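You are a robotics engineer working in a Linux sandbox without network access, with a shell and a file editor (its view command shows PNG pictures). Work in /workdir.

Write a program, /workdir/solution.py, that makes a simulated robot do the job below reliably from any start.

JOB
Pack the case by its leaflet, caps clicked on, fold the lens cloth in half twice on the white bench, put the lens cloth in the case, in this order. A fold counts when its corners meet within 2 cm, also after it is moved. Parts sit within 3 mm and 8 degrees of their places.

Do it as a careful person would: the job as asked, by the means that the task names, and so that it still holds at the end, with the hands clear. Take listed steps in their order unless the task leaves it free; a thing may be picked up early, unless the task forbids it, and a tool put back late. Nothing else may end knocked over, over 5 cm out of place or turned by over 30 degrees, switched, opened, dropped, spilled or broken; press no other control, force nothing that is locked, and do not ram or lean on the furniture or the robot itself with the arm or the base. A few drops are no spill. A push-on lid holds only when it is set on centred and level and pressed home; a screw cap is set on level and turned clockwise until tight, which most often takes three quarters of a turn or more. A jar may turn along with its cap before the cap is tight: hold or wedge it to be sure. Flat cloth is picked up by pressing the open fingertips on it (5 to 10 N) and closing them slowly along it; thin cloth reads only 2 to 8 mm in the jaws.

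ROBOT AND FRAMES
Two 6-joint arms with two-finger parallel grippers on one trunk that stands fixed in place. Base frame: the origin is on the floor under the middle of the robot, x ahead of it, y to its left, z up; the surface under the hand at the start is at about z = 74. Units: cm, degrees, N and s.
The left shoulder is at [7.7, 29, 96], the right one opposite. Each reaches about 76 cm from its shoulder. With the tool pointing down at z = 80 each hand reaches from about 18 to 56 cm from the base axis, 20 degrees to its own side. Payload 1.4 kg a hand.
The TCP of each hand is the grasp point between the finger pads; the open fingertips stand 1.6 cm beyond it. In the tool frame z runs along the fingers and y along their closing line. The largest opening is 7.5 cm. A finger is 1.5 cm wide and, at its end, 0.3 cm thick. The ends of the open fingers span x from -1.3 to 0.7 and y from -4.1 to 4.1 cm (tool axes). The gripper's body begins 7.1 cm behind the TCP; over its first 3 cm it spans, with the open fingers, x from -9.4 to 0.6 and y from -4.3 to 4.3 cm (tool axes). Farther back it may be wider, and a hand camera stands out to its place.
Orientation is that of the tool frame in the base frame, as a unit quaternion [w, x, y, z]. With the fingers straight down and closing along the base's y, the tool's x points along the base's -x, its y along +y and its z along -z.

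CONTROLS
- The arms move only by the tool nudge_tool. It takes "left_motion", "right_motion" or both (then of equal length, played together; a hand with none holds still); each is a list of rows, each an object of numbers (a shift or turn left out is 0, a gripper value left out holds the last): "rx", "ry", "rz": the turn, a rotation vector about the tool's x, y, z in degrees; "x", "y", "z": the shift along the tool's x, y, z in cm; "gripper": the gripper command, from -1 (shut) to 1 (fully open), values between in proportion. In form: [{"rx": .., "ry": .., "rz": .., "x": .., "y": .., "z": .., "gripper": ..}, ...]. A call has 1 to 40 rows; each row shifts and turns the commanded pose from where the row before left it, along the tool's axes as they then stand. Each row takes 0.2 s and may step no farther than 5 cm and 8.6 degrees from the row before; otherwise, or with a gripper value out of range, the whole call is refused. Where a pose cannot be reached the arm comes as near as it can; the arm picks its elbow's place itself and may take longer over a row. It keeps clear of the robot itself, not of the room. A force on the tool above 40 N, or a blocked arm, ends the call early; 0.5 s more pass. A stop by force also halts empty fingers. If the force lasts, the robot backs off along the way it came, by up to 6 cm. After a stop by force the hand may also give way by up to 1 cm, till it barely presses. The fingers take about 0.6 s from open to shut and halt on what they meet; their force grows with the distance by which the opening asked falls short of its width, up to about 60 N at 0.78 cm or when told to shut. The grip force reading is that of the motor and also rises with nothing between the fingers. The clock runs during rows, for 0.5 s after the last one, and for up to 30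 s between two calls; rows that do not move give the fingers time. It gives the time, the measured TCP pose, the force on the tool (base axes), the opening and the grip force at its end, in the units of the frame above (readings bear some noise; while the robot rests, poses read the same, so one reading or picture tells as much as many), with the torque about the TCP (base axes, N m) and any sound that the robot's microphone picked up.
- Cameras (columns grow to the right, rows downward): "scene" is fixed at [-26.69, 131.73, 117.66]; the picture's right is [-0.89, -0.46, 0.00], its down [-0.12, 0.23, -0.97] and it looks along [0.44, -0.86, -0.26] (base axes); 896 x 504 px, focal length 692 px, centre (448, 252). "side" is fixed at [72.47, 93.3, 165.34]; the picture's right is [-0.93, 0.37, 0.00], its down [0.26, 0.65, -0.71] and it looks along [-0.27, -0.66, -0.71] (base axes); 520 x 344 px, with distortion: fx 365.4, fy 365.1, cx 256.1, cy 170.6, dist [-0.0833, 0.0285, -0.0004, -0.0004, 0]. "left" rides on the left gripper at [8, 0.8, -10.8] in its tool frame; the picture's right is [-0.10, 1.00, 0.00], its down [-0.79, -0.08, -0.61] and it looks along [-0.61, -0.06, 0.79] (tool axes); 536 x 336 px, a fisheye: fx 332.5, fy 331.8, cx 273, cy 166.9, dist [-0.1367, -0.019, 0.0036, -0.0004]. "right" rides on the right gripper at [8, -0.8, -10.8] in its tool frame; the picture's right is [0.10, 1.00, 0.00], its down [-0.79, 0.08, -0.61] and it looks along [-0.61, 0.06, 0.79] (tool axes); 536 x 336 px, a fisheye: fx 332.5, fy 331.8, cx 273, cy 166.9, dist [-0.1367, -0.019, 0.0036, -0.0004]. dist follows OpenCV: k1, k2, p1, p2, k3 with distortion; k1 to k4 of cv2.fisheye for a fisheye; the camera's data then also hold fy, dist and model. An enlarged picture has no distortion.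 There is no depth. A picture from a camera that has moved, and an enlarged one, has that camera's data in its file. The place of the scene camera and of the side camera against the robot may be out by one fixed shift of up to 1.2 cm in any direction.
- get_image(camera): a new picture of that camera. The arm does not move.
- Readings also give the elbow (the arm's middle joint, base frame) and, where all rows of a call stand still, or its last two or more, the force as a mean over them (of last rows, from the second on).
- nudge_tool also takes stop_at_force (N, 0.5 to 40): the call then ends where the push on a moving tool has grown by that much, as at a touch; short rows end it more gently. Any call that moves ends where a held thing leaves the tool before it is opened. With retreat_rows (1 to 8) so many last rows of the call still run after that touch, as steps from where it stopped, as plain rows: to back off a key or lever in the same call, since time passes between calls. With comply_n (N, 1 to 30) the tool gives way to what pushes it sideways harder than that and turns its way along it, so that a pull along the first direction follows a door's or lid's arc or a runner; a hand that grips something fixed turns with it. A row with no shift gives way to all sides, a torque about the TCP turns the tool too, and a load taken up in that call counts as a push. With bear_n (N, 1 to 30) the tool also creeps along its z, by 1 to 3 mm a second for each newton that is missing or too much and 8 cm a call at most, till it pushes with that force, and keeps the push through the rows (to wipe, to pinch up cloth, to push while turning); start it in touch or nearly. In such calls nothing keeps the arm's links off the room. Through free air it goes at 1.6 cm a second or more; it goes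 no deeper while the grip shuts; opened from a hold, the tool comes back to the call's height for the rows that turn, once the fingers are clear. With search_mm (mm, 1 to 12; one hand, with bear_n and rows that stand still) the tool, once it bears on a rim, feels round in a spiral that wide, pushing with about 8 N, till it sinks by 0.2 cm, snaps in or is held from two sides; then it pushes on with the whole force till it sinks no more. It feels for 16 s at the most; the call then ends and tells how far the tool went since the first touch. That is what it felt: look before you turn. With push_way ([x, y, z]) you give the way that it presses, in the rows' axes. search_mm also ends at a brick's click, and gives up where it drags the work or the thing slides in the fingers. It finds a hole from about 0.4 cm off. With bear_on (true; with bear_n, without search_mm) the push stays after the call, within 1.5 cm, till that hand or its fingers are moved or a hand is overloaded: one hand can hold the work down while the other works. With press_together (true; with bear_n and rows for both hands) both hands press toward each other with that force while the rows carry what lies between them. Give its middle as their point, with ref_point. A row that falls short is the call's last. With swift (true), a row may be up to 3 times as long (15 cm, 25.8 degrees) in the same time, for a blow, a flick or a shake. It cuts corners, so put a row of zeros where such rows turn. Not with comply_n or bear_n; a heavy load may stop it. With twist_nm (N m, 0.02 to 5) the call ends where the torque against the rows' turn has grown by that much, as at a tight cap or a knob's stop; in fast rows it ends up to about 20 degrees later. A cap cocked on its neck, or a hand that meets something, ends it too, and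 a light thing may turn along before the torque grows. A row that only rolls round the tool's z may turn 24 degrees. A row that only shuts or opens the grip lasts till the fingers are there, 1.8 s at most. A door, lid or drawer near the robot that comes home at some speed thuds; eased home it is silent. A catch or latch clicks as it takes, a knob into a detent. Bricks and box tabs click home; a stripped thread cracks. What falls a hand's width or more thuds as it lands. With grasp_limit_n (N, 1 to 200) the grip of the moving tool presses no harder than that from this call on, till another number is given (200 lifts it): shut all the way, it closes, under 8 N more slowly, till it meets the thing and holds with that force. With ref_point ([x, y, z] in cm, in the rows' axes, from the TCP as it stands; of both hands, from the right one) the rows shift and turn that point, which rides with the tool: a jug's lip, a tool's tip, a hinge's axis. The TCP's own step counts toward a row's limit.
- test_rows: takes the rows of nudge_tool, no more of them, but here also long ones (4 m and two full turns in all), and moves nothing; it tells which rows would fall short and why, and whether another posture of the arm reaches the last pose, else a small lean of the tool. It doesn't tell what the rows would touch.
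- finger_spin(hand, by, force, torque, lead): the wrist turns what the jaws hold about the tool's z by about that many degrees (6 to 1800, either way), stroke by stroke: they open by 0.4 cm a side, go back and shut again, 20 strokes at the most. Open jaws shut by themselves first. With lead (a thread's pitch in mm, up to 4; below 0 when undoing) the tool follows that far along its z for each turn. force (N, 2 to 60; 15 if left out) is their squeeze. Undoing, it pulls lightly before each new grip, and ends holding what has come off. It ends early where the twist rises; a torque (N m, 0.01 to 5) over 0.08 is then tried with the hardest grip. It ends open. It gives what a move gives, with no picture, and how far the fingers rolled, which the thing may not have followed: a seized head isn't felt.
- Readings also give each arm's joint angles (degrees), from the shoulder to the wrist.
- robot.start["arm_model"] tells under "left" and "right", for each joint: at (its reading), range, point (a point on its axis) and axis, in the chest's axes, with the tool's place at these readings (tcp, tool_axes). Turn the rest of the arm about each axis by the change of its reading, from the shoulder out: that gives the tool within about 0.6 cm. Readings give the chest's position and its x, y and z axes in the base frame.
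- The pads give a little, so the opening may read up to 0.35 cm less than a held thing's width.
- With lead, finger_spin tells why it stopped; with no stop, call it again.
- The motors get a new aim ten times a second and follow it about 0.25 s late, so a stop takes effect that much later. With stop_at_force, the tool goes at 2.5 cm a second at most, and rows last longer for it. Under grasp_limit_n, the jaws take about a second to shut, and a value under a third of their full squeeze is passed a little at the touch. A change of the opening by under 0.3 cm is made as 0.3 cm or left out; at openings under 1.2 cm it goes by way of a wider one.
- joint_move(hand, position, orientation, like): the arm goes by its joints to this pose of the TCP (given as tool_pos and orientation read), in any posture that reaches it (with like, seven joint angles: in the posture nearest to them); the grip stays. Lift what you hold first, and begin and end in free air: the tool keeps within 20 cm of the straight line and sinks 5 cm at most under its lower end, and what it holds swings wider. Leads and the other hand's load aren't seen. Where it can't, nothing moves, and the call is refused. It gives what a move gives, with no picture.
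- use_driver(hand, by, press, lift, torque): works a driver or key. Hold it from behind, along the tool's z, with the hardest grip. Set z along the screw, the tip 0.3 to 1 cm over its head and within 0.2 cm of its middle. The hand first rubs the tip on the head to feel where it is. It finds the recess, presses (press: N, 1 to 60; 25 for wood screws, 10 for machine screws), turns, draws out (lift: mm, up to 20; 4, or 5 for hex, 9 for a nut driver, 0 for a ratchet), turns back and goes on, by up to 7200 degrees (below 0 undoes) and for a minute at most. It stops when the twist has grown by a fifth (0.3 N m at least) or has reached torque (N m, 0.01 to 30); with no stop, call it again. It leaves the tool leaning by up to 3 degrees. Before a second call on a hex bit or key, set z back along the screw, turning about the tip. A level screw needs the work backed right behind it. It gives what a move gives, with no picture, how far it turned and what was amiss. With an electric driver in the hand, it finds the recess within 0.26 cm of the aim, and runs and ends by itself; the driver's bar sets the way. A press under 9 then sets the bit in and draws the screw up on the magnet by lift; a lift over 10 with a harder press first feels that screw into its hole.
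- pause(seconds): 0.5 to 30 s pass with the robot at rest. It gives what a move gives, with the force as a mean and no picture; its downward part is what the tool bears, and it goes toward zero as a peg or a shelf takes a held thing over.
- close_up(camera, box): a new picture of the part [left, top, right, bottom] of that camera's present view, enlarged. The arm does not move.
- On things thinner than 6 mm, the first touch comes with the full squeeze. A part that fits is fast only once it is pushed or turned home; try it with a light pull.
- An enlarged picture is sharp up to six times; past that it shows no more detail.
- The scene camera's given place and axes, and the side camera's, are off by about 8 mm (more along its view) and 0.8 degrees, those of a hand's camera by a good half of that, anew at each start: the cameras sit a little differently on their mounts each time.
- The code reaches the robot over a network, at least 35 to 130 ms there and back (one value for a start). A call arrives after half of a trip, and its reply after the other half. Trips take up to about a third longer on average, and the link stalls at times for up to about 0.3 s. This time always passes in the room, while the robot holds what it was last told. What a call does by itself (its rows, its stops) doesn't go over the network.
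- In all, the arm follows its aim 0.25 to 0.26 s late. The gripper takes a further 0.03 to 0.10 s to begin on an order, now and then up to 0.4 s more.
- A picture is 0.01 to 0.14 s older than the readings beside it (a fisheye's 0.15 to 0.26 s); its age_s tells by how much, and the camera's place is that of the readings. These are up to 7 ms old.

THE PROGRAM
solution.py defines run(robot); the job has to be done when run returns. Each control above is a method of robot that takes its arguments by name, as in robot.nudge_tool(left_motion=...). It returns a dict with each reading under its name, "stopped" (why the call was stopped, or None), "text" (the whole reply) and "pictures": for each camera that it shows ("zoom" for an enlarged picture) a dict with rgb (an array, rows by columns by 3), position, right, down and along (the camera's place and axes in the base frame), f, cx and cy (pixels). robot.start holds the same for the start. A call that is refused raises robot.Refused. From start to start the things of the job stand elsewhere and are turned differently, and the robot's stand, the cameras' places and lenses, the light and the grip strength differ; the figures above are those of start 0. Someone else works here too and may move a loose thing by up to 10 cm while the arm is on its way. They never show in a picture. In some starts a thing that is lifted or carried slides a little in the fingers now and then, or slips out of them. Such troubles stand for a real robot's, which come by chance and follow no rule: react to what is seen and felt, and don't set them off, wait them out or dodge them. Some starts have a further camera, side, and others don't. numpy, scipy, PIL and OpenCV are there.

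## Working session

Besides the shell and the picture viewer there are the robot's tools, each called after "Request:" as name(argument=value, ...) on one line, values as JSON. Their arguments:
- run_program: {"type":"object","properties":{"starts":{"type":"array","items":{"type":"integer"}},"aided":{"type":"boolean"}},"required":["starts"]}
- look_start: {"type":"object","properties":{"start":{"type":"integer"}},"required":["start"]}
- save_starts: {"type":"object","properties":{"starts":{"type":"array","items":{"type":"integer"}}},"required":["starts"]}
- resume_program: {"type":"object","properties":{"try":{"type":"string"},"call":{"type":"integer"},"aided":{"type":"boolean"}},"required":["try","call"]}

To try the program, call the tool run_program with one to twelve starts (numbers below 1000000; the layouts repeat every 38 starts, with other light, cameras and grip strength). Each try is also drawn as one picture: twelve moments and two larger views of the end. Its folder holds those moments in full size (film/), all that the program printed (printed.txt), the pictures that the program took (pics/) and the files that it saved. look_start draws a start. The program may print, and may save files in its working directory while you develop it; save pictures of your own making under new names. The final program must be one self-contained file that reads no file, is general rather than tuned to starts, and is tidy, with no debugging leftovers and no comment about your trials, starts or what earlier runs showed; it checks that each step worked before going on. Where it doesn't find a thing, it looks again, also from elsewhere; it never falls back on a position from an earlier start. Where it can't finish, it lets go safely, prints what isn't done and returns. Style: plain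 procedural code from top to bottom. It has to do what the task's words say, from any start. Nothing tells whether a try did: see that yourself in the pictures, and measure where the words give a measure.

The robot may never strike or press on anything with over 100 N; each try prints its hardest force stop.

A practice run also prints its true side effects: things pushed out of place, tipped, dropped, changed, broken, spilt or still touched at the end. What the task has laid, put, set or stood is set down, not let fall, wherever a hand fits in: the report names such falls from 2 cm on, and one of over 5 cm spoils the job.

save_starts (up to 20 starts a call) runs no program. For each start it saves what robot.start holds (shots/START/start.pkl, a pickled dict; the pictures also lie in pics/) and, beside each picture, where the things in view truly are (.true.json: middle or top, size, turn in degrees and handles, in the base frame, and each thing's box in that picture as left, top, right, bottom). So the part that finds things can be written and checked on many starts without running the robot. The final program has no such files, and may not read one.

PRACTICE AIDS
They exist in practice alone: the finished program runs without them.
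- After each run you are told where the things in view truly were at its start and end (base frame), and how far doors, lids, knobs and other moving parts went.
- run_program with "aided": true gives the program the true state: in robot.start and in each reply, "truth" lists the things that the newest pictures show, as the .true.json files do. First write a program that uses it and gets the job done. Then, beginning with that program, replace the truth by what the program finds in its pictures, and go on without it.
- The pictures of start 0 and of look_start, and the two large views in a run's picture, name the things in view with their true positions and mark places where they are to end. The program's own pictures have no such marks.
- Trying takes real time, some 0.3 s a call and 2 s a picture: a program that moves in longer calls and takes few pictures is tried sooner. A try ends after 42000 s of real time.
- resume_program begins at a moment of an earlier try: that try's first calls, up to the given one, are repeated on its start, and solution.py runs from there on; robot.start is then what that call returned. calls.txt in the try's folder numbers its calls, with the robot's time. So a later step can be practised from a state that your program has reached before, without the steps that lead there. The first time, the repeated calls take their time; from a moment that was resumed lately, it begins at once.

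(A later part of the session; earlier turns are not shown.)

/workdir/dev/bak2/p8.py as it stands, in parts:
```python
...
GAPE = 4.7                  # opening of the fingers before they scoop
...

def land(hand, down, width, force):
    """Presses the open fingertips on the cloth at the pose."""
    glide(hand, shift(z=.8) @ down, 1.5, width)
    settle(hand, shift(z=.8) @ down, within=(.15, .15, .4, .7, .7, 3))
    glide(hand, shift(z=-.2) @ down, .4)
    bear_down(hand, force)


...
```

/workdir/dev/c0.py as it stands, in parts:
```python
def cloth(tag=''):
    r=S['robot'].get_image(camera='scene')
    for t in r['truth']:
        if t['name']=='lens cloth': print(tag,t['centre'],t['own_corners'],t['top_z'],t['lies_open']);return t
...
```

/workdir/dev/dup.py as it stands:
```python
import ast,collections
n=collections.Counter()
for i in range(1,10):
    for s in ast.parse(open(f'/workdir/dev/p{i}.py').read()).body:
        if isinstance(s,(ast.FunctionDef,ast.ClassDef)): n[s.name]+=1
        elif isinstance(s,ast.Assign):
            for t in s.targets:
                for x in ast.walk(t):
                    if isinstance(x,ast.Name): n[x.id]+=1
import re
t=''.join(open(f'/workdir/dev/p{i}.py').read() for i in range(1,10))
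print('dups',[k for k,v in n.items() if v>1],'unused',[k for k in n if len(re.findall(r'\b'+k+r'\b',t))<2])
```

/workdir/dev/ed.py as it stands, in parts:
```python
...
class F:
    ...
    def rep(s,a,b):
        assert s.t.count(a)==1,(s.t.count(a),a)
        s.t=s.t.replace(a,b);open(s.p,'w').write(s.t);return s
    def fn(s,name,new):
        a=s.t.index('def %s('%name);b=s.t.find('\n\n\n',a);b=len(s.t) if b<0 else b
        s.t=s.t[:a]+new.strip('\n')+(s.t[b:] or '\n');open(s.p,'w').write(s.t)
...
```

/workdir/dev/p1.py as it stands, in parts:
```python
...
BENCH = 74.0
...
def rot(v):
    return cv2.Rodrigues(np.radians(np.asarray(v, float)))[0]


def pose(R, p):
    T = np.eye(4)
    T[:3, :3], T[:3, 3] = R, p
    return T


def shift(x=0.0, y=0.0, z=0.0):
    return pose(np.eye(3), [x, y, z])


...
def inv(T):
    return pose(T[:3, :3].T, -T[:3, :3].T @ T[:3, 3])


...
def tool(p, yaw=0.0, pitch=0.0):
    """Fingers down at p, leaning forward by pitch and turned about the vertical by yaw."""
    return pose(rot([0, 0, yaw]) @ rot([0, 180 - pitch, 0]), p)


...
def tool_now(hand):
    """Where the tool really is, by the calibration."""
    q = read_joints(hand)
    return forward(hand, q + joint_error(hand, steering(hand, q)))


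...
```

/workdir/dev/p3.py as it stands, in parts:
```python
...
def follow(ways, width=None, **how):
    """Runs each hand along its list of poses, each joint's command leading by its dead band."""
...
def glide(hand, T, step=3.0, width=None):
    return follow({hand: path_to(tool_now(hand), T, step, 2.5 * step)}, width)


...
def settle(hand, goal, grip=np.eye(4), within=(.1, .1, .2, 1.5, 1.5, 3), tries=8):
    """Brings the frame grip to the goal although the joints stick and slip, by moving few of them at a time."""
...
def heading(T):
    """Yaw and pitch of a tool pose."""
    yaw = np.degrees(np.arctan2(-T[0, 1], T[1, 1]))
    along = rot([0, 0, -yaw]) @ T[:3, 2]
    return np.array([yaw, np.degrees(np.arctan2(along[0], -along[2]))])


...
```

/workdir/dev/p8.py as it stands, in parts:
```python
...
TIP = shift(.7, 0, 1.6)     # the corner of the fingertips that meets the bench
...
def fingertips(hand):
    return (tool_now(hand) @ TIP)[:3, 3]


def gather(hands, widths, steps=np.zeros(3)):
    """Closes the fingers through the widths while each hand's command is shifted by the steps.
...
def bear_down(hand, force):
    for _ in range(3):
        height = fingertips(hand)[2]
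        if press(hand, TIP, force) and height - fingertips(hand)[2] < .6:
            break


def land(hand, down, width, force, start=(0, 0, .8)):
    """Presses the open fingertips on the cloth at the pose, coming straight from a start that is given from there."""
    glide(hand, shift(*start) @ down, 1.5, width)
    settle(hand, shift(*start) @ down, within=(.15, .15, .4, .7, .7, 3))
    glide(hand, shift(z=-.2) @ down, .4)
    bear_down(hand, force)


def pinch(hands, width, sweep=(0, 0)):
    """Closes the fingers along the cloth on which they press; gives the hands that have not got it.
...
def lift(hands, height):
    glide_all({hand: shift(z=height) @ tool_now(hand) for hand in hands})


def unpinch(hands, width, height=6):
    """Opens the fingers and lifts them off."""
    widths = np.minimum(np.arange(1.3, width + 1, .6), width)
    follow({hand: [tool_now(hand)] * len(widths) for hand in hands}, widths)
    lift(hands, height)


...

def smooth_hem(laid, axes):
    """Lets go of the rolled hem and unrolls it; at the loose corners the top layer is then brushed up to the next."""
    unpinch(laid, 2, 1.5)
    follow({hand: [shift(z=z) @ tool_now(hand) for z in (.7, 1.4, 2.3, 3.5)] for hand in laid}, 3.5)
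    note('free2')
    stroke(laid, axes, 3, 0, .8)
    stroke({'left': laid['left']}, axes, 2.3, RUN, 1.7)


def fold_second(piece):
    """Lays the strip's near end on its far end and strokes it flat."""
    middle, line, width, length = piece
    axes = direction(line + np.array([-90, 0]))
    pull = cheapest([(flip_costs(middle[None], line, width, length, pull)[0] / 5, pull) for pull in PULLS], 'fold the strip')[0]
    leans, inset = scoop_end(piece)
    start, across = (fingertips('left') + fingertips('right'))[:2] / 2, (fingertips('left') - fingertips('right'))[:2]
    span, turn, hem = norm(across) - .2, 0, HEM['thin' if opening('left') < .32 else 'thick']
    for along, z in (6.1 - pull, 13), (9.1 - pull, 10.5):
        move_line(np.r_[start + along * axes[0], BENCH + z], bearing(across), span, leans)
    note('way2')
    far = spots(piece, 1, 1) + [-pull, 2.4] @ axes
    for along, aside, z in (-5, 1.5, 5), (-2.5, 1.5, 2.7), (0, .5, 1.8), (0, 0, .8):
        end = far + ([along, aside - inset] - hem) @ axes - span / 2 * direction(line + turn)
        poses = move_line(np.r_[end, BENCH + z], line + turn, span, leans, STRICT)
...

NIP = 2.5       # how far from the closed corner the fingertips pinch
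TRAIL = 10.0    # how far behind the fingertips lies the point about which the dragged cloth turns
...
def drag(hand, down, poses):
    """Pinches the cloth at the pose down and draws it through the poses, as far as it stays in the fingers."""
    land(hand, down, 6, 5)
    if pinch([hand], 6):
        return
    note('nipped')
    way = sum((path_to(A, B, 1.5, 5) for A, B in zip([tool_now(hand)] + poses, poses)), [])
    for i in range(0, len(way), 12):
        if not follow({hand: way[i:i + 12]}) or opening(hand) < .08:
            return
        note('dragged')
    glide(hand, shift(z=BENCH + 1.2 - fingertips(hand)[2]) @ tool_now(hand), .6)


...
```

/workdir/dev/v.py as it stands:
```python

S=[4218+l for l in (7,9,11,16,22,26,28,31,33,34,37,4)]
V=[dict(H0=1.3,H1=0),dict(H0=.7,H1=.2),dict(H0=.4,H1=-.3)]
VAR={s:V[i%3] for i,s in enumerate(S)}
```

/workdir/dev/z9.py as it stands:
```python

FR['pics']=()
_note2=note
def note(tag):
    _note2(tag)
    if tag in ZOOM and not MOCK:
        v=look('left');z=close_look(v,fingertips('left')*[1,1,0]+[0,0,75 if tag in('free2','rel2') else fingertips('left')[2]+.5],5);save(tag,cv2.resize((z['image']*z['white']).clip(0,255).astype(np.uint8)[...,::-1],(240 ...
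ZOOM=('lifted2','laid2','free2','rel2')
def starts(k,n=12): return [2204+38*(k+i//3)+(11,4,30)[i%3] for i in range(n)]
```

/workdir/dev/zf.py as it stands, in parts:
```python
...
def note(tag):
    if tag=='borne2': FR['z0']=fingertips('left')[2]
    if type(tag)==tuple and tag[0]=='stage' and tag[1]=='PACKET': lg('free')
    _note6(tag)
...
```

View /workdir/v/a.png

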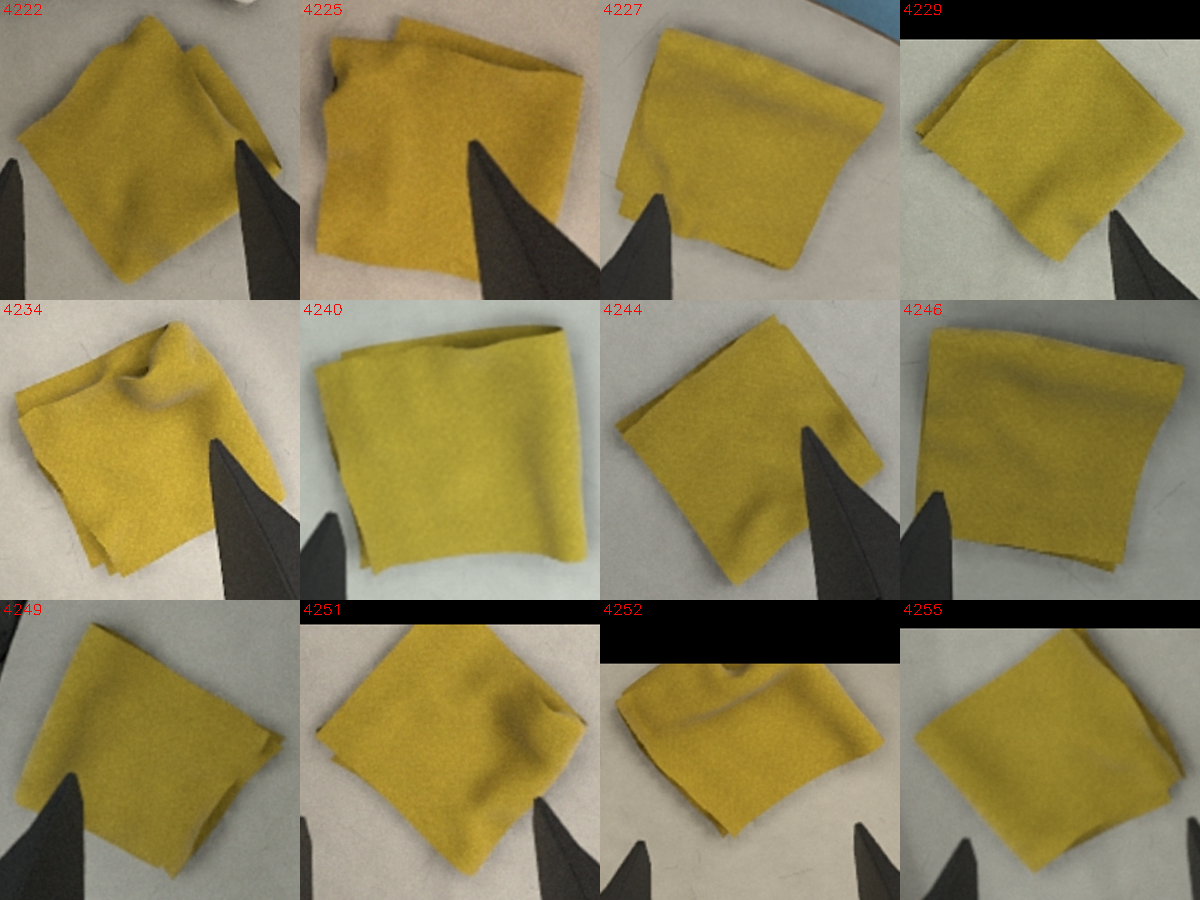

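```bash
cd /workdir; for r in $(ls runs | sed 's/_.*//' | sort -u); do f=$(ls -d runs/${r}_* | head -1)/solution.py; [ -f $f ] && grep -h -o -E "NIP ?= ?[0-9.]+|'NIP': ?[0-9.]+" $f | sort -u | tr '\n' ' ' | sed "s/^/$r /;s/$/\n/"; done | awk '{r=$1; $1=""; a[$0]=a[$0]" "r} END{for(k in a) print k, "::", a[k]}'; cd dev; cat sw.py; python3 sw.py 113 | cut -c1-200; grep -E "^(drag|nipped|dragged|left |aim bay|rel2)" ../runs/110_*/log.txt | head -24 | cut -d: -f2- | cut -c1-170
```

```text
 NIP = 2.5 ::  044 045 046 047 048 049 050 051 052 053 054 055 056 057 058 059 060 061 062 063 064 065 066 067 068 069 070 071 072 073 074 075 076 077 078 079 080 081 082 083 084 085 086 087 088 089 090 091 092 093 094 095 096 097 098 099 100 101 102 103 104 105 106 107 108 109 110 111 112 114 115 116 117
from stg import *
def Q(x): u,v,z=x[:3];return np.array([(u[1]+u[2]-u[0]-u[3])/2,(v[1]+v[2]-v[0]-v[3])/2,u[1]-u[2],v[1]-v[2],u[0]-u[3],v[0]-v[3],z[1]-z[3],z[2]-z[3]])
out=[]
for r in sys.argv[1:]:
    for d in sorted(glob.glob('/workdir/runs/%s_*'%r)):
        try: R=rows(d+'/log.txt');S=[R['rel2'][-1],R['nipped'][0],R['left'][0],R['nipped'][1],R['left'][1]]
        except Exception: continue
        if S[0][3]<3: out.append(np.diff([Q(x) for x in S],axis=0))
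out=np.array(out);np.set_printoptions(precision=2,suppress=True,linewidth=150);print(len(out),'Pu Pv d dv e ev z1 z2')
for t,m,s in zip(('nip1','drag1','nip2','drag2'),out.mean(0),out.std(0)): print(t,m,s)
1 Pu Pv d dv e ev z1 z2
nip1 [-0.1  -0.05 -0.1   0.2   0.1   0.1   0.    0.1 ] [0. 0. 0. 0. 0. 0. 0. 0.]
drag1 [ 0.75  0.55 -0.1   0.2  -0.2  -0.3  -0.1   0.1 ] [0. 0. 0. 0. 0. 0. 0. 0.]
nip2 [-0.2  -0.25 -0.4  -0.3   0.4  -0.    0.    0.1 ] [0. 0. 0. 0. 0. 0. 0. 0.]
drag2 [ 0.05  0.55  0.2  -0.2  -0.1   0.1  -0.2   0.  ] [0. 0. 0. 0. 0. 0. 0. 0.]
rel2    u [14.7 15.  14.4 14.4] v [0.7 0.7 1.3 0.6] z [0.2 0.5 1.2 0.1] max 1.3 w 7.18 6.94 [11.7 -1.9  6.7] 567
drag right [35.35 12.25] 213.69007110595703 [33.69 25.  ] 30 71
nipped  u [0.6 0.8 0.  0.1] v [-0.6 -0.6  0.  -0.6] z [0.2 0.6 1.3 0.1] max 1.4 w 7.45 0.23 [-11.4 -12.2  -0. ] 590
dragged u [0.6 0.8 0.  0.1] v [-0.3 -0.5  0.  -0.4] z [0.2 0.6 1.3 0.1] max 1.3 w 7.45 0.23 [-11.4 -12.1   1.3] 591
dragged u [0.7 0.9 0.  0.1] v [-0.4 -0.5  0.  -0.4] z [0.1 0.6 1.3 0.1] max 1.4 w 7.45 0.23 [-11.3 -12.    1.2] 592
dragged u [0.7 0.8 0.  0.2] v [-0.3 -0.5  0.  -0.3] z [0.2 0.6 1.3 0.1] max 1.3 w 7.45 0.23 [-11.4 -12.    1.4] 593
dragged u [0.6 0.7 0.  0.1] v [-0.4 -0.5  0.  -0.3] z [0.2 0.6 1.3 0.1] max 1.3 w 7.45 0.23 [-11.6 -12.2   1.5] 594
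dragged u [0.7 0.8 0.  0.1] v [-0.3 -0.4  0.  -0.3] z [0.2 0.6 1.3 0.1] max 1.3 w 7.45 0.23 [-11.5 -12.2   1.5] 595
left    u [0.7 0.8 0.  0.3] v [-0.3 -0.4  0.  -0.4] z [0.1 0.5 1.2 0.1] max 1.4 w 7.45 4.33 [-11.5 -12.3   6.7] 598
aim bay [-20.59  -2.99] (311.53177642822266, 14.076082229614258, 13.963794708251953)
drag right [ 36.48 -31.76] 266.53177642822266 [-93.47  15.  ] 43 43
nipped  u [1.2 0.9 0.  0.7] v [-0.4 -0.4  0.  -0.3] z [0.2 0.6 1.3 0.1] max 1.6 w 7.45 0.2 [-11.1 -12.1  -0.4] 616
dragged u [1.3 1.1 0.  0.7] v [-0.1 -0.5  0.  -0.1] z [0.2 0.6 1.3 0.1] max 1.7 w 7.45 0.2 [-10.8 -11.7   1.3] 617
dragged u [1.2 1.  0.  0.6] v [-0.  -0.4  0.  -0.1] z [0.2 0.6 1.3 0.1] max 1.6 w 7.45 0.2 [-11.  -11.9   1.3] 618
dragged u [1.2 1.  0.  0.7] v [-0.1 -0.5  0.  -0.1] z [0.2 0.5 1.3 0.1] max 1.6 w 7.45 0.2 [-10.5 -11.4   1.3] 619
dragged u [1.3 1.  0.  0.7] v [-0.1 -0.4  0.  -0.1] z [0.2 0.5 1.2 0.1] max 1.6 w 7.45 0.2 [-10.1 -11.    1.4] 620
dragged u [1.2 1.  0.  0.7] v [-0.1 -0.5  0.  -0.1] z [0.2 0.5 1.2 0.1] max 1.6 w 7.45 0.2 [ -9.4 -10.3   3.3] 621
dragged u [1.2 1.  0.  0.6] v [-0.3 -0.6  0.  -0.3] z [0.2 0.4 1.  0.1] max 1.5 w 7.45 0.2 [-10.  -11.    3.3] 622
dragged u [1.3 1.1 0.  0.7] v [-0.  -0.4  0.   0.1] z [0.7 1.  1.8 0.6] max 1.7 w 7.45 0.2 [ -9.8 -10.6   3.5] 623
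left    u [1.3 1.  0.  0.7] v [-0.1 -0.4  0.  -0. ] z [0.7 1.  1.8 0.6] max 1.7 w 7.45 4.56 [ -9.8 -10.6   6.5] 626
aim bay [ 1.1  -0.15] (450.0, 13.75, 14.25)
rel2    u [13.4 14.8 13.4 14.7] v [ 2.2  2.3  2.5 -1.6] z [0.1 1.  0.6 0.1] max 4.3 w 7.15 7.15 [10.   0.9  7.1] 622
drag right [37.18 18.34] 216.25383758544922 [36.25 35.  ] 37 71
nipped  u [1.3 2.1 0.  2.5] v [-0.4 -0.1  0.  -4.2] z [0.1 1.5 0.7 0.1] max 4.9 w 7.46 0.37 [ -9.6 -12.2   0.2] 645
```

```bash
cd /workdir/dev; cp p8.py p8_v18.py; cat ed.py; cat z2.py; python3 - <<'E'
from ed import *
f=F('p8.py')
f.fn('land','''def land(hand, down, width, force):
    """Presses the open fingertips on the cloth at the pose."""
    glide(hand, shift(z=.8) @ down, 1.5, width)
    settle(hand, shift(z=.8) @ down, within=(.15, .15, .4, .7, .7, 3))
    glide(hand, shift(z=-.2) @ down, .4)
    bear_down(hand, force)
''')
f.fn('stroke','''def brush(hand, end, way):
    """Brushes the top layer of the cloth along the way, with fingertips that come down slantwise to the end pose."""
    for _ in range(2):
        glide(hand, shift(*-way, 3) @ end, 1.5, 1.2)
        settle(hand, shift(*-way, 1.3) @ end, within=(.3, .3, .25, 2, 2, 3))
        glide(hand, end, .4)
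        glide(hand, shift(z=3) @ end, 1)
''')
f.fn('smooth_hem','''def smooth_hem(laid, axes):
    """Lets go of the rolled hem and unrolls it: the front finger opens over it while the other holds the cloth.

    At the loose corners the top layer is then brushed up to the next.
    """
    unpinch(laid, 2, 1.5)
    follow({hand: [shift(z=z) @ tool_now(hand) for z in (.7, 1.4, 2.3, 3.5)] for hand in laid}, 3.5)
    note('free2')
    skim, places = rot(-4 * np.r_[axes[1], 0]), {}
    for hand, T in laid.items():
        place = places[hand] = np.r_[(T @ TIP)[:2, 3] - 3 * axes[0], BENCH]
        down = pose(skim @ tool(place, *heading(T))[:3, :3], place) @ inv(TIP)
        glide(hand, shift(z=5) @ down, 1.5, 1.2)
        land(hand, down, 1.2, 4)
    note('borne2')
    end = tool(np.r_[places['left'][:2] + .5 * axes[0], fingertips('left')[2]], *heading(laid['left'])) @ inv(TIP)
    widths = np.arange(1.6, 7.3, .4)
    gather(laid, widths, np.outer((widths - 1.2) / 2 + 1, skim[:, :2] @ axes[0]))
    lift(laid, 7)
    note('stroked2')
    brush('left', end, 5 * axes[0])
    lift(['left'], 4)
''')
f.rep("NIP = 2.5       # how far from the closed corner the fingertips pinch","NIP = 1.8       # how far from the closed corner the fingertips pinch\nGAPE = 4.8      # how wide they open for it")
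f.rep("""    land(hand, down, 6, 5)
    if pinch([hand], 6):""","""    land(hand, down, GAPE, 5)
    if pinch([hand], GAPE):""")
E
grep -n -A12 "^def brush" p8.py | head -30; grep -n "GAPE" p8.py
```

```text
import sys
class F:
    def __init__(s,p): s.p='/workdir/dev/'+p;s.t=open(s.p).read()
    def rep(s,a,b):
        assert s.t.count(a)==1,(s.t.count(a),a)
        s.t=s.t.replace(a,b);open(s.p,'w').write(s.t);return s
    def fn(s,name,new):
        a=s.t.index('def %s('%name);b=s.t.find('\n\n\n',a);b=len(s.t) if b<0 else b
        s.t=s.t[:a]+new.strip('\n')+(s.t[b:] or '\n');open(s.p,'w').write(s.t)
    def add(s,new): s.t=s.t.rstrip('\n')+'\n\n\n'+new.strip('\n')+'\n\n\n';open(s.p,'w').write(s.t)

_run=run
VAR={}
def run(robot):
    globals().update(VAR.get(START,{}))
    if START in VAR: print(VAR[START])
    try: _run(robot)
    except Exception: log(traceback.format_exc());print('CRASH',traceback.format_exc()[-200:])
    log('END',len(CALLS),W['reply']['time_s'],round(time.time()-T0))
    if 'truth' in robot.start and not MOCK: verdict();st('end')
    dump()
411:def brush(hand, end, way):
412-    """Brushes the top layer of the cloth along the way, with fingertips that come down slantwise to the end pose."""
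413-    for _ in range(2):
414-        glide(hand, shift(*-way, 3) @ end, 1.5, 1.2)
415-        settle(hand, shift(*-way, 1.3) @ end, within=(.3, .3, .25, 2, 2, 3))
416-        glide(hand, end, .4)
417-        glide(hand, shift(z=3) @ end, 1)
418-
419-
420-def smooth_hem(laid, axes):
421-    """Lets go of the rolled hem and unrolls it: the front finger opens over it while the other holds the cloth.
422-
423-    At the loose corners the top layer is then brushed up to the next.
477:GAPE = 4.8      # how wide they open for it
527:    land(hand, down, GAPE, 5)
528:    if pinch([hand], GAPE):
```

```bash
cd /workdir/dev; sed -i '/^RUN = 4.7/d' p8.py; echo "VAR={}" > v.py; ./b.sh z2.py z9.py v.py; python3 dup.py; timeout 550 python3 mock.py 11 2>&1 | tail -5
```

```text
dups [] unused []
MOCK 11 done 130 calls 323 s sim 80 s real
```

Request:
run_program(starts=[4268,4269,4270,4271,4273,4275,4276,4279,4280,4285,4266,4258], aided=true)

```text
start 4268: the program ran to its end; ended at 1073 s after 723 calls; force stops 0; side effects: none; picture: runs/118_start4268/film.png
truly, at the start (base frame, cm): polish tin middle [42.8, -15.7, 75.6], turned -30.0 degrees; eye loupe middle [41.6, -27.3, 75.8], turned 99.0 degrees; lens brush middle [47.8, 4.4, 77.8], turned 3.0 degrees; dust blower middle [36.0, -39.6, 78.6], turned 112.0 degrees; swab tube middle [44.6, -1.5, 77.5], turned 168.0 degrees; lens cleaner middle [33.0, 14.7, 78.1], turned -159.0 degrees; cleaner cap middle [32.9, 5.9, 75.3], turned -23.0 degrees; swab cap middle [36.2, -4.7, 74.7], turned 178.0 degrees; polish cap middle [33.5, -20.4, 74.6], turned 3.0 degrees; lens cloth middle [52.6, 25.4, 74.0], its own corners [[35.6, 37.1, 74.1], [40.8, 9.4, 74.1], [68.7, 14.1, 74.1], [63.6, 41.8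, 74.1]], 100% lying open; white bench top [64.0, 3.5, 74.0], turned -90.0 degrees; case top [58.0, -20.9, 74.5], turned -90.0 degrees; blue case middle [58.0, -14.5, 75.2], turned -90.0 degrees
truly, at the end (base frame, cm): polish tin middle [51.9, -1.9, 76.1], turned -11.0 degrees; eye loupe middle [51.8, -8.1, 76.3], turned 139.0 degrees; lens brush middle [58.1, -1.9, 78.3], turned -18.0 degrees; dust blower middle [58.0, -8.1, 79.1], turned 151.0 degrees; swab tube middle [64.3, -1.9, 77.9], turned 146.0 degrees; lens cleaner middle [64.2, -8.2, 78.6], turned 151.0 degrees; cleaner cap middle [64.2, -8.2, 82.0], turned -59.0 degrees; swab cap middle [64.3, -1.9, 81.2], turned 118.0 degrees; polish cap middle [51.9, -1.9, 77.5], turned 12.0 degrees; lens cloth middle [58.4, -19.7, 75.1], its own corners [[50.3, -22.4, 74.6], [50.5, -24.8, 74.8], [50.1, -25.0, 75.3], [51.1, -25.6, 74.6]], 28% lying open; white bench top [64.0, 3.5, 74.0], turned -90.0 degrees; case top [58.0, -20.9, 74.5], turned -90.0 degrees
PACK OK
fold 1 gap -2.6 -0.3 shear -1.6 -1.6 rel2 3.0/3.0 left 3.2/3.1 left 3.3/3.3

start 4269: the program ran to its end; ended at 1012 s after 686 calls; force stops 0; side effects: none; picture: runs/118_start4269/film.png
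truly, at the start (base frame, cm): polish tin middle [40.3, -28.8, 75.6], turned 18.0 degrees; eye loupe middle [42.1, 2.6, 75.8], turned 114.0 degrees; lens brush middle [36.0, 5.4, 77.8], turned -120.0 degrees; dust blower middle [34.2, -19.3, 78.6], turned 15.0 degrees; swab tube middle [43.0, -3.5, 77.5], turned 102.0 degrees; lens cleaner middle [43.9, 9.8, 78.1], turned -92.0 degrees; cleaner cap middle [30.8, 5.2, 75.3], turned 105.0 degrees; swab cap middle [33.8, -8.2, 74.7], turned 114.0 degrees; polish cap middle [40.2, -10.1, 74.6], turned 79.0 degrees; lens cloth middle [52.8, 34.3, 74.0], its own corners [[38.3, 49.0, 74.1], [38.1, 20.9, 74.1], [66.4, 20.1, 74.1], [66.7, 48.3, 74.1]], 100% lying open; white bench top [64.0, 8.5, 74.0], turned -90.0 degrees; case top [58.0, -15.9, 74.5], turned -90.0 degrees; blue case middle [58.0, -9.5, 75.2], turned -90.0 degrees
truly, at the end (base frame, cm): polish tin middle [51.9, 3.2, 76.1], turned 67.0 degrees; eye loupe middle [51.9, -3.1, 76.3], turned 75.0 degrees; lens brush middle [58.1, 3.1, 78.3], turned -130.0 degrees; dust blower middle [58.0, -3.0, 79.1], turned 15.0 degrees; swab tube middle [64.3, 3.1, 77.9], turned 123.0 degrees; lens cleaner middle [64.3, -3.1, 78.6], turned -113.0 degrees; cleaner cap middle [64.3, -3.1, 82.0], turned 65.0 degrees; swab cap middle [64.3, 3.1, 81.2], turned -166.0 degrees; polish cap middle [51.9, 3.2, 77.5], turned 99.0 degrees; lens cloth middle [57.2, -15.2, 75.1], its own corners [[49.9, -20.9, 74.7], [49.0, -20.2, 75.4], [49.4, -20.5, 75.7], [50.6, -21.0, 74.6]], 26% lying open; white bench top [64.0, 8.5, 74.0], turned -90.0 degrees; case top [58.0, -15.9, 74.5], turned -90.0 degrees
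PACK OK
fold 1 gap -0.5 -0.2 shear -0.4 -0.6 rel2 1.9/1.7 left 2.1/1.9 left 2.0/1.8

start 4270: the program ran to its end; ended at 1196 s after 864 calls; force stops 0; side effects: none; picture: runs/118_start4270/film.png
truly, at the start (base frame, cm): polish tin middle [41.4, -38.1, 75.6], turned -83.0 degrees; eye loupe middle [48.7, -14.3, 75.8], turned -99.0 degrees; lens brush middle [47.9, -7.1, 77.8], turned -152.0 degrees; dust blower middle [57.4, -45.2, 78.6], turned 39.0 degrees; swab tube middle [49.5, -30.1, 77.5], turned 164.0 degrees; lens cleaner middle [42.0, -27.0, 78.1], turned -85.0 degrees; cleaner cap middle [38.3, 5.8, 75.3], turned 114.0 degrees; swab cap middle [45.7, 2.6, 74.7], turned -108.0 degrees; polish cap middle [39.2, -13.2, 74.6], turned -110.0 degrees; lens cloth middle [58.0, 28.8, 74.0], its own corners [[45.1, 44.9, 74.1], [41.9, 17.0, 74.1], [70.0, 13.3, 74.1], [73.3, 41.2, 74.1]], 100% lying open; white bench top [69.0, 3.5, 74.0], turned -90.0 degrees; case top [63.0, -20.9, 74.5], turned -90.0 degrees; blue case middle [63.0, -14.5, 75.2], turned -90.0 degrees
truly, at the end (base frame, cm): polish tin middle [56.8, -1.9, 76.1], turned -13.0 degrees; eye loupe middle [56.8, -8.0, 76.3], turned -79.0 degrees; lens brush middle [63.0, -1.9, 78.3], turned -163.0 degrees; dust blower middle [63.0, -8.1, 79.1], turned 78.0 degrees; swab tube middle [69.1, -1.9, 77.9], turned -177.0 degrees; lens cleaner middle [69.2, -8.1, 78.6], turned -96.0 degrees; cleaner cap middle [69.2, -8.1, 82.0], turned 90.0 degrees; swab cap middle [69.1, -1.9, 81.2], turned -128.0 degrees; polish cap middle [56.8, -1.9, 77.5], turned -101.0 degrees; lens cloth middle [64.2, -20.0, 75.2], its own corners [[56.9, -24.6, 74.6], [57.5, -26.7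, 74.6], [57.9, -27.1, 75.5], [58.6, -27.5, 74.6]], 26% lying open; white bench top [69.0, 3.5, 74.0], turned -90.0 degrees; case top [63.0, -20.9, 74.5], turned -90.0 degrees
PACK OK
fold 1 gap -2.9 0.0 shear -1.8 -1.8 rel2 3.1/3.1 left 3.2/3.2 left 3.4/3.4

start 4271: the program ran to its end; ended at 1153 s after 706 calls; force stops 0; side effects: none; picture: runs/118_start4271/film.png
truly, at the start (base frame, cm): polish tin middle [40.0, -37.5, 75.6], turned 108.0 degrees; eye loupe middle [35.7, -29.8, 75.8], turned -38.0 degrees; lens brush middle [43.2, -2.3, 77.8], turned -105.0 degrees; dust blower middle [43.3, -14.2, 78.6], turned -93.0 degrees; swab tube middle [43.5, -28.7, 77.5], turned -117.0 degrees; lens cleaner middle [49.4, 1.4, 78.1], turned -104.0 degrees; cleaner cap middle [36.6, 6.1, 75.3], turned 46.0 degrees; swab cap middle [38.0, -5.8, 74.7], turned 131.0 degrees; polish cap middle [30.8, -20.0, 74.6], turned -147.0 degrees; lens cloth middle [58.1, 21.9, 74.0], its own corners [[41.6, 34.2, 74.1], [45.6, 6.4, 74.1], [73.7, 10.0, 74.1], [69.7, 37.8, 74.1]], 100% lying open; white bench top [64.0, -1.5, 74.0], turned -90.0 degrees; case top [58.0, -25.9, 74.5], turned -90.0 degrees; blue case middle [58.0, -19.5, 75.2], turned -90.0 degrees
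truly, at the end (base frame, cm): polish tin middle [51.8, -6.9, 76.1], turned 167.0 degrees; eye loupe middle [51.9, -13.0, 76.3], turned 1.0 degrees; lens brush middle [58.1, -6.8, 78.3], turned -125.0 degrees; dust blower middle [58.0, -13.0, 79.1], turned -93.0 degrees; swab tube middle [64.3, -6.9, 77.9], turned -109.0 degrees; lens cleaner middle [64.3, -13.1, 78.6], turned -136.0 degrees; cleaner cap middle [64.3, -13.1, 82.0], turned 15.0 degrees; swab cap middle [64.3, -6.9, 81.2], turned 100.0 degrees; polish cap middle [51.8, -6.9, 77.5], turned -178.0 degrees; lens cloth middle [57.7, -26.2, 75.1], its own corners [[50.8, -33.2, 74.7], [50.6, -32.7, 75.4], [52.2, -32.9, 75.8], [51.7, -32.9, 74.6]], 25% lying open; white bench top [64.0, -1.5, 74.0], turned -90.0 degrees; case top [58.0, -25.9, 74.5], turned -90.0 degrees
PACK OK
fold 1 gap 0.5 -0.0 shear -0.4 -0.2 rel2 1.3/0.8 left 1.4/1.3 left 1.8/1.6

start 4273: the program ran to its end; ended at 933 s after 660 calls; force stops 0; side effects: none; picture: runs/118_start4273/film.png
truly, at the start (base frame, cm): polish tin middle [37.8, -42.3, 75.6], turned 170.0 degrees; eye loupe middle [52.1, -38.0, 75.8], turned 61.0 degrees; lens brush middle [33.4, -20.7, 77.8], turned -178.0 degrees; dust blower middle [26.5, -35.7, 78.6], turned -104.0 degrees; swab tube middle [35.1, -14.1, 77.5], turned -96.0 degrees; lens cleaner middle [31.0, -0.3, 78.1], turned -169.0 degrees; cleaner cap middle [26.5, 12.0, 75.3], turned -49.0 degrees; swab cap middle [30.2, -7.4, 74.7], turned -78.0 degrees; polish cap middle [22.6, -23.3, 74.6], turned 27.0 degrees; lens cloth middle [46.8, 22.6, 74.0], its own corners [[31.0, 35.9, 74.1], [33.4, 7.9, 74.1], [61.7, 9.8, 74.1], [59.3, 37.8, 74.1]], 100% lying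 open; white bench top [54.0, 3.5, 74.0], turned -90.0 degrees; case top [48.0, -20.9, 74.5], turned -90.0 degrees; blue case middle [48.0, -14.5, 75.2], turned -90.0 degrees; leaflet middle [71.1, -16.2, 87.3], turned -87.0 degrees
truly, at the end (base frame, cm): polish tin middle [41.9, -1.9, 76.1], turned -130.0 degrees; eye loupe middle [41.8, -8.0, 76.3], turned 112.0 degrees; lens brush middle [48.1, -1.9, 78.3], turned -168.0 degrees; dust blower middle [48.0, -8.1, 79.1], turned -4.0 degrees; swab tube middle [54.3, -1.9, 77.9], turned -116.0 degrees; lens cleaner middle [54.2, -8.1, 78.6], turned 160.0 degrees; cleaner cap middle [54.2, -8.1, 82.0], turned -99.0 degrees; swab cap middle [54.3, -1.9, 81.2], turned -107.0 degrees; polish cap middle [41.9, -1.9, 77.5], turned 156.0 degrees; lens cloth middle [48.8, -21.7, 74.9], its own corners [[41.8, -28.7, 74.7], [41.0, -27.6, 75.8], [42.2, -28.0, 75.9], [42.8, -28.2, 74.6]], 26% lying open; white bench top [54.0, 3.5, 74.0], turned -90.0 degrees; case top [48.0, -20.9, 74.5], turned -90.0 degrees
PACK OK
fold 1 gap 0.5 -0.1 shear -0.3 -0.3 rel2 2.0/1.7 left 2.0/1.6 left 2.2/1.9

start 4275: the program ran to its end; ended at 882 s after 610 calls; force stops 0; side effects: none; picture: runs/118_start4275/film.png
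truly, at the start (base frame, cm): polish tin middle [31.9, -27.5, 75.6], turned 58.0 degrees; eye loupe middle [31.9, -35.8, 75.8], turned -111.0 degrees; lens brush middle [31.7, -1.7, 77.8], turned -168.0 degrees; dust blower middle [31.6, -43.4, 78.6], turned 43.0 degrees; swab tube middle [40.3, 0.8, 77.5], turned -103.0 degrees; lens cleaner middle [34.6, -11.9, 78.1], turned 15.0 degrees; cleaner cap middle [22.6, 9.1, 75.3], turned 179.0 degrees; swab cap middle [24.7, -2.9, 74.7], turned -143.0 degrees; polish cap middle [26.4, -17.6, 74.6], turned 80.0 degrees; lens cloth middle [42.9, 20.7, 74.0], its own corners [[26.6, 33.3, 74.1], [30.2, 5.4, 74.1], [58.3, 8.5, 74.1], [54.8, 36.4, 74.1]], 100% lying open; white bench top [54.0, -1.5, 74.0], turned -90.0 degrees; case top [48.0, -25.9, 74.5], turned -90.0 degrees; blue case middle [48.0, -19.5, 75.2], turned -90.0 degrees; leaflet middle [72.8, -18.9, 87.3], turned -83.0 degrees
truly, at the end (base frame, cm): polish tin middle [41.8, -6.8, 76.1], turned 68.0 degrees; eye loupe middle [41.9, -13.0, 76.3], turned -51.0 degrees; lens brush middle [48.1, -6.9, 78.3], turned 172.0 degrees; dust blower middle [48.0, -13.1, 79.1], turned 94.0 degrees; swab tube middle [54.3, -6.9, 77.9], turned -134.0 degrees; lens cleaner middle [54.3, -13.2, 78.6], turned 5.0 degrees; cleaner cap middle [54.3, -13.2, 82.0], turned 108.0 degrees; swab cap middle [54.3, -6.9, 81.2], turned 157.0 degrees; polish cap middle [41.8, -6.8, 77.5], turned 30.0 degrees; lens cloth middle [48.1, -26.1, 75.0], its own corners [[41.0, -33.3, 74.7], [41.2, -32.2, 76.0], [42.8, -32.5, 75.2], [41.7, -32.8, 74.6]], 25% lying open; white bench top [54.0, -1.5, 74.0], turned -90.0 degrees; case top [48.0, -25.9, 74.5], turned -90.0 degrees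; lamp hood middle [42.5, 78.0, 76.8], turned -90.0 degrees
PACK OK
fold 1 gap 0.6 -0.4 shear 0.0 0.2 rel2 1.6/1.0 left 1.7/1.5 left 2.0/2.0

start 4276: the program ran to its end; ended at 1008 s after 655 calls; force stops 0; side effects: none; picture: runs/118_start4276/film.png
truly, at the start (base frame, cm): polish tin middle [48.5, -44.5, 75.6], turned -157.0 degrees; eye loupe middle [29.4, -19.4, 75.8], turned -100.0 degrees; lens brush middle [37.5, -23.1, 77.8], turned -100.0 degrees; dust blower middle [34.7, -49.8, 78.6], turned 31.0 degrees; swab tube middle [38.4, -15.5, 77.5], turned 24.0 degrees; lens cleaner middle [31.7, 11.7, 78.1], turned -66.0 degrees; cleaner cap middle [33.9, -9.4, 75.3], turned 130.0 degrees; swab cap middle [28.3, -13.3, 74.7], turned -19.0 degrees; polish cap middle [31.8, -37.3, 74.6], turned -16.0 degrees; lens cloth middle [51.4, 20.1, 74.0], its own corners [[36.2, 34.0, 74.1], [37.4, 5.9, 74.1], [65.7, 6.6, 74.1], [64.6, 34.7, 74.1]], 100% lying open; white bench top [59.0, -1.5, 74.0], turned -90.0 degrees; case top [53.0, -25.9, 74.5], turned -90.0 degrees; blue case middle [53.0, -19.5, 75.2], turned -90.0 degrees
truly, at the end (base frame, cm): polish tin middle [46.8, -6.8, 76.1], turned -87.0 degrees; eye loupe middle [46.8, -13.1, 76.3], turned -120.0 degrees; lens brush middle [53.1, -7.0, 78.3], turned -91.0 degrees; dust blower middle [53.0, -13.0, 79.1], turned 91.0 degrees; swab tube middle [59.3, -6.9, 77.9], turned 12.0 degrees; lens cleaner middle [59.3, -13.1, 78.6], turned -106.0 degrees; cleaner cap middle [59.3, -13.1, 82.0], turned 109.0 degrees; swab cap middle [59.3, -6.9, 81.2], turned -79.0 degrees; polish cap middle [46.8, -6.8, 77.5], turned 44.0 degrees; lens cloth middle [53.3, -26.0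, 75.0], its own corners [[46.4, -32.8, 74.7], [46.1, -31.9, 75.6], [47.6, -32.6, 75.8], [47.0, -32.2, 74.6]], 26% lying open; white bench top [59.0, -1.5, 74.0], turned -90.0 degrees; case top [53.0, -25.9, 74.5], turned -90.0 degrees; lamp hood middle [47.5, 78.0, 76.8], turned -90.0 degrees
PACK OK
fold 1 gap 0.7 -0.2 shear -0.3 -0.3 rel2 1.5/1.3 left 1.5/1.5 left 1.7/1.7

start 4279: the program ran to its end; ended at 936 s after 683 calls; force stops 0; side effects: none; picture: runs/118_start4279/film.png
truly, at the start (base frame, cm): polish tin middle [35.1, -39.2, 75.6], turned 99.0 degrees; eye loupe middle [44.4, -17.0, 75.8], turned 0.0 degrees; lens brush middle [43.0, -9.6, 77.8], turned -24.0 degrees; dust blower middle [37.4, -20.7, 78.6], turned -95.0 degrees; swab tube middle [32.8, -27.6, 77.5], turned -59.0 degrees; lens cleaner middle [43.8, -31.3, 78.1], turned 73.0 degrees; cleaner cap middle [41.1, 3.3, 75.3], turned -56.0 degrees; swab cap middle [33.9, 7.1, 74.7], turned -25.0 degrees; polish cap middle [33.4, -12.1, 74.6], turned 20.0 degrees; lens cloth middle [51.1, 27.5, 74.0], its own corners [[40.8, 45.5, 74.1], [33.4, 18.4, 74.1], [60.6, 10.4, 74.1], [68.1, 37.5, 74.1]], 100% lying open; white bench top [64.0, 3.5, 74.0], turned -90.0 degrees; case top [58.0, -20.9, 74.5], turned -90.0 degrees
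truly, at the end (base frame, cm): polish tin middle [51.8, -1.9, 76.1], turned 173.0 degrees; eye loupe middle [51.8, -8.0, 76.3], turned 28.0 degrees; lens brush middle [58.1, -1.9, 78.3], turned -35.0 degrees; dust blower middle [58.0, -8.0, 79.1], turned -95.0 degrees; swab tube middle [64.3, -1.9, 77.9], turned -100.0 degrees; lens cleaner middle [64.3, -8.1, 78.6], turned 71.0 degrees; cleaner cap middle [64.3, -8.1, 82.0], turned -77.0 degrees; swab cap middle [64.3, -1.9, 81.2], turned -76.0 degrees; polish cap middle [51.8, -1.9, 77.5], turned 20.0 degrees; lens cloth middle [59.4, -21.2, 75.0], its own corners [[52.6, -28.8, 74.7], [52.9, -28.5, 75.5], [55.8, -28.5, 76.1], [53.1, -27.9, 74.6]], 25% lying open; white bench top [64.0, 3.5, 74.0], turned -90.0 degrees; case top [58.0, -20.9, 74.5], turned -90.0 degrees
PACK OK
fold 1 gap -0.3 -0.2 shear -0.7 -0.6 rel2 12.2/12.2 left 3.7/3.3 left 3.5/3.2

start 4280: the program ran to its end; ended at 996 s after 633 calls; force stops 0; side effects: none; picture: runs/118_start4280/film.png
truly, at the start (base frame, cm): polish tin middle [34.5, -31.8, 75.6], turned 78.0 degrees; eye loupe middle [36.7, -21.3, 75.8], turned 128.0 degrees; lens brush middle [42.0, 11.8, 77.8], turned -35.0 degrees; dust blower middle [27.0, -22.9, 78.6], turned -110.0 degrees; swab tube middle [38.1, 6.1, 77.5], turned -168.0 degrees; lens cleaner middle [37.9, -3.6, 78.1], turned -88.0 degrees; cleaner cap middle [31.0, 18.3, 75.3], turned 178.0 degrees; swab cap middle [30.6, 1.1, 74.7], turned 62.0 degrees; polish cap middle [32.6, -13.1, 74.6], turned 51.0 degrees; lens cloth middle [45.6, 33.9, 74.0], its own corners [[29.7, 47.0, 74.1], [32.4, 19.0, 74.1], [60.6, 21.2, 74.1], [58.0, 49.2, 74.1]], 100% lying open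; white bench top [59.0, 8.5, 74.0], turned -90.0 degrees; case top [53.0, -15.9, 74.5], turned -90.0 degrees; blue case middle [53.0, -9.5, 75.2], turned -90.0 degrees
truly, at the end (base frame, cm): polish tin middle [46.8, 3.1, 76.1], turned 129.0 degrees; eye loupe middle [46.8, -3.1, 76.3], turned 148.0 degrees; lens brush middle [53.0, 3.1, 78.3], turned -35.0 degrees; dust blower middle [53.0, -3.1, 79.1], turned -171.0 degrees; swab tube middle [59.3, 3.1, 77.9], turned -147.0 degrees; lens cleaner middle [59.2, -3.1, 78.6], turned -105.0 degrees; cleaner cap middle [59.2, -3.1, 82.0], turned 137.0 degrees; swab cap middle [59.3, 3.1, 81.2], turned 102.0 degrees; polish cap middle [46.8, 3.1, 77.5], turned 71.0 degrees; lens cloth middle [53.2, -14.0, 75.2], its own corners [[45.8, -20.1, 74.7], [45.4, -19.1, 75.6], [46.7, -19.8, 75.8], [46.0, -19.9, 74.6]], 25% lying open; white bench top [59.0, 8.5, 74.0], turned -90.0 degrees; case top [53.0, -15.9, 74.5], turned -90.0 degrees
PACK OK
fold 1 gap 0.2 -0.2 shear -0.2 -0.3 rel2 1.6/1.2 left 1.6/1.2 left 1.5/1.5

start 4285: the program ran to its end; ended at 1046 s after 665 calls; force stops 0; side effects: none; picture: runs/118_start4285/film.png
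truly, at the start (base frame, cm): polish tin middle [25.9, -26.0, 75.6], turned 179.0 degrees; eye loupe middle [32.0, -10.4, 75.8], turned 112.0 degrees; lens brush middle [24.5, -18.6, 77.8], turned 26.0 degrees; dust blower middle [32.3, -31.4, 78.6], turned 1.0 degrees; swab tube middle [32.1, -19.3, 77.5], turned 110.0 degrees; lens cleaner middle [32.8, 7.2, 78.1], turned -161.0 degrees; cleaner cap middle [24.3, 6.0, 75.3], turned -158.0 degrees; swab cap middle [30.3, 0.8, 74.7], turned -142.0 degrees; polish cap middle [24.1, -11.2, 74.6], turned 35.0 degrees; lens cloth middle [44.4, 26.0, 74.0], its own corners [[31.5, 42.1, 74.1], [28.4, 14.1, 74.1], [56.5, 10.5, 74.1], [59.6, 38.5, 74.1]], 100% lying open; white bench top [54.0, 8.5, 74.0], turned -90.0 degrees; case top [48.0, -15.9, 74.5], turned -90.0 degrees; blue case middle [48.0, -9.5, 75.2], turned -90.0 degrees; leaflet middle [72.2, -1.8, 87.3], turned -88.0 degrees
truly, at the end (base frame, cm): polish tin middle [41.9, 3.1, 76.1], turned -141.0 degrees; eye loupe middle [41.8, -3.1, 76.3], turned 112.0 degrees; lens brush middle [48.1, 3.1, 78.3], turned 85.0 degrees; dust blower middle [48.0, -3.1, 79.1], turned 61.0 degrees; swab tube middle [54.3, 3.1, 77.9], turned 149.0 degrees; lens cleaner middle [54.2, -3.1, 78.6], turned 177.0 degrees; cleaner cap middle [54.2, -3.1, 82.0], turned 151.0 degrees; swab cap middle [54.3, 3.1, 81.2], turned -122.0 degrees; polish cap middle [41.9, 3.1, 77.5], turned 84.0 degrees; lens cloth middle [48.8, -15.8, 75.2], its own corners [[42.5, -22.9, 74.6], [41.1, -22.2, 74.6], [43.0, -23.1, 75.3], [42.7, -21.4, 74.6]], 26% lying open; white bench top [54.0, 8.5, 74.0], turned -90.0 degrees; case top [48.0, -15.9, 74.5], turned -90.0 degrees; red thumb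 nut middle [47.0, -76.0, 74.7], turned -90.0 degrees
PACK OK
fold 1 gap 0.6 0.2 shear -0.3 -0.3 rel2 2.0/2.0 left 2.1/1.9 left 2.2/2.1

start 4266: the program ran to its end; ended at 1447 s after 1009 calls; force stops 0; side effects: none; picture: runs/118_start4266/film.png
truly, at the start (base frame, cm): polish tin middle [55.2, -37.2, 75.6], turned -91.0 degrees; eye loupe middle [40.8, -20.8, 75.8], turned 139.0 degrees; lens brush middle [49.8, 3.7, 77.8], turned -177.0 degrees; dust blower middle [47.3, -28.2, 78.6], turned -171.0 degrees; swab tube middle [41.3, -34.6, 77.5], turned 176.0 degrees; lens cleaner middle [48.4, -9.7, 78.1], turned 58.0 degrees; cleaner cap middle [38.2, 10.6, 75.3], turned -22.0 degrees; swab cap middle [43.0, -0.1, 74.7], turned 6.0 degrees; polish cap middle [41.1, -10.1, 74.6], turned 26.0 degrees; lens cloth middle [61.3, 31.5, 74.0], its own corners [[45.8, 45.1, 74.1], [47.6, 17.1, 74.1], [75.9, 18.3, 74.4], [74.2, 46.4, 74.1]], 100% lying open; white bench top [69.0, 8.5, 74.0], turned -90.0 degrees; case top [63.0, -15.9, 74.5], turned -90.0 degrees; blue case middle [63.0, -9.5, 75.2], turned -90.0 degrees
truly, at the end (base frame, cm): polish tin middle [56.8, 3.0, 76.1], turned -95.0 degrees; eye loupe middle [56.7, -3.2, 76.3], turned 152.0 degrees; lens brush middle [63.0, 2.9, 78.3], turned -179.0 degrees; dust blower middle [63.0, -3.2, 79.1], turned -138.0 degrees; swab tube middle [69.2, 2.9, 77.9], turned -115.0 degrees; lens cleaner middle [69.2, -3.3, 78.6], turned 62.0 degrees; cleaner cap middle [69.2, -3.3, 82.0], turned -55.0 degrees; swab cap middle [69.2, 2.9, 81.2], turned 26.0 degrees; polish cap middle [56.8, 3.0, 77.5], turned 37.0 degrees; lens cloth middle [61.9, -16.2, 75.0], its own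 corners [[54.0, -21.9, 74.6], [53.7, -21.4, 75.6], [54.7, -22.1, 75.8], [55.0, -21.2, 74.6]], 26% lying open; white bench top [69.0, 8.5, 74.0], turned -90.0 degrees; case top [62.9, -16.0, 74.5], turned -90.0 degrees
PACK OK
fold 1 gap 0.8 -0.2 shear -0.6 -0.4 rel2 1.6/1.3 left 1.7/1.3 left 1.7/1.3

start 4258: the program ran to its end; ended at 1116 s after 751 calls; force stops 0; side effects: none; picture: runs/118_start4258/film.png
truly, at the start (base frame, cm): polish tin middle [32.6, -22.6, 75.6], turned 166.0 degrees; eye loupe middle [41.4, -40.7, 75.8], turned 97.0 degrees; lens brush middle [21.5, -10.8, 77.8], turned -116.0 degrees; dust blower middle [25.6, -33.8, 78.6], turned 62.0 degrees; swab tube middle [23.6, 0.8, 77.5], turned -37.0 degrees; lens cleaner middle [33.2, -13.3, 78.1], turned -110.0 degrees; cleaner cap middle [32.9, 4.2, 75.3], turned -62.0 degrees; swab cap middle [28.1, -8.2, 74.7], turned 176.0 degrees; polish cap middle [24.5, -19.0, 74.6], turned 15.0 degrees; lens cloth middle [42.8, 28.2, 74.0], its own corners [[23.9, 36.8, 74.1], [33.8, 10.5, 74.1], [60.5, 19.9, 74.1], [50.7, 46.2, 74.1]], 100% lying open; white bench top [54.0, 3.5, 74.0], turned -90.0 degrees; case top [48.0, -20.9, 74.5], turned -90.0 degrees; blue case middle [48.0, -14.5, 75.2], turned -90.0 degrees; leaflet middle [74.6, -13.3, 87.3], turned -86.0 degrees
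truly, at the end (base frame, cm): polish tin middle [41.9, -1.9, 76.1], turned -165.0 degrees; eye loupe middle [41.8, -8.0, 76.3], turned 152.0 degrees; lens brush middle [48.0, -1.8, 78.3], turned -7.0 degrees; dust blower middle [48.0, -8.1, 79.1], turned 162.0 degrees; swab tube middle [54.2, -1.9, 77.9], turned -119.0 degrees; lens cleaner middle [54.3, -8.1, 78.6], turned -124.0 degrees; cleaner cap middle [54.3, -8.1, 82.0], turned -92.0 degrees; swab cap middle [54.2, -1.9, 81.2], turned -134.0 degrees; polish cap middle [41.9, -1.9, 77.5], turned 55.0 degrees; lens cloth middle [47.2, -20.1, 75.1], its own corners [[39.8, -26.4, 74.7], [39.0, -25.0, 75.6], [40.0, -25.1, 75.8], [40.6, -26.0, 74.6]], 25% lying open; white bench top [54.0, 3.5, 74.0], turned -90.0 degrees; case top [48.0, -20.9, 74.5], turned -90.0 degrees
PACK OK
fold 1 gap 0.5 0.4 shear -0.5 -0.4 rel2 2.0/1.7 left 2.0/1.8 left 2.1/1.9
```

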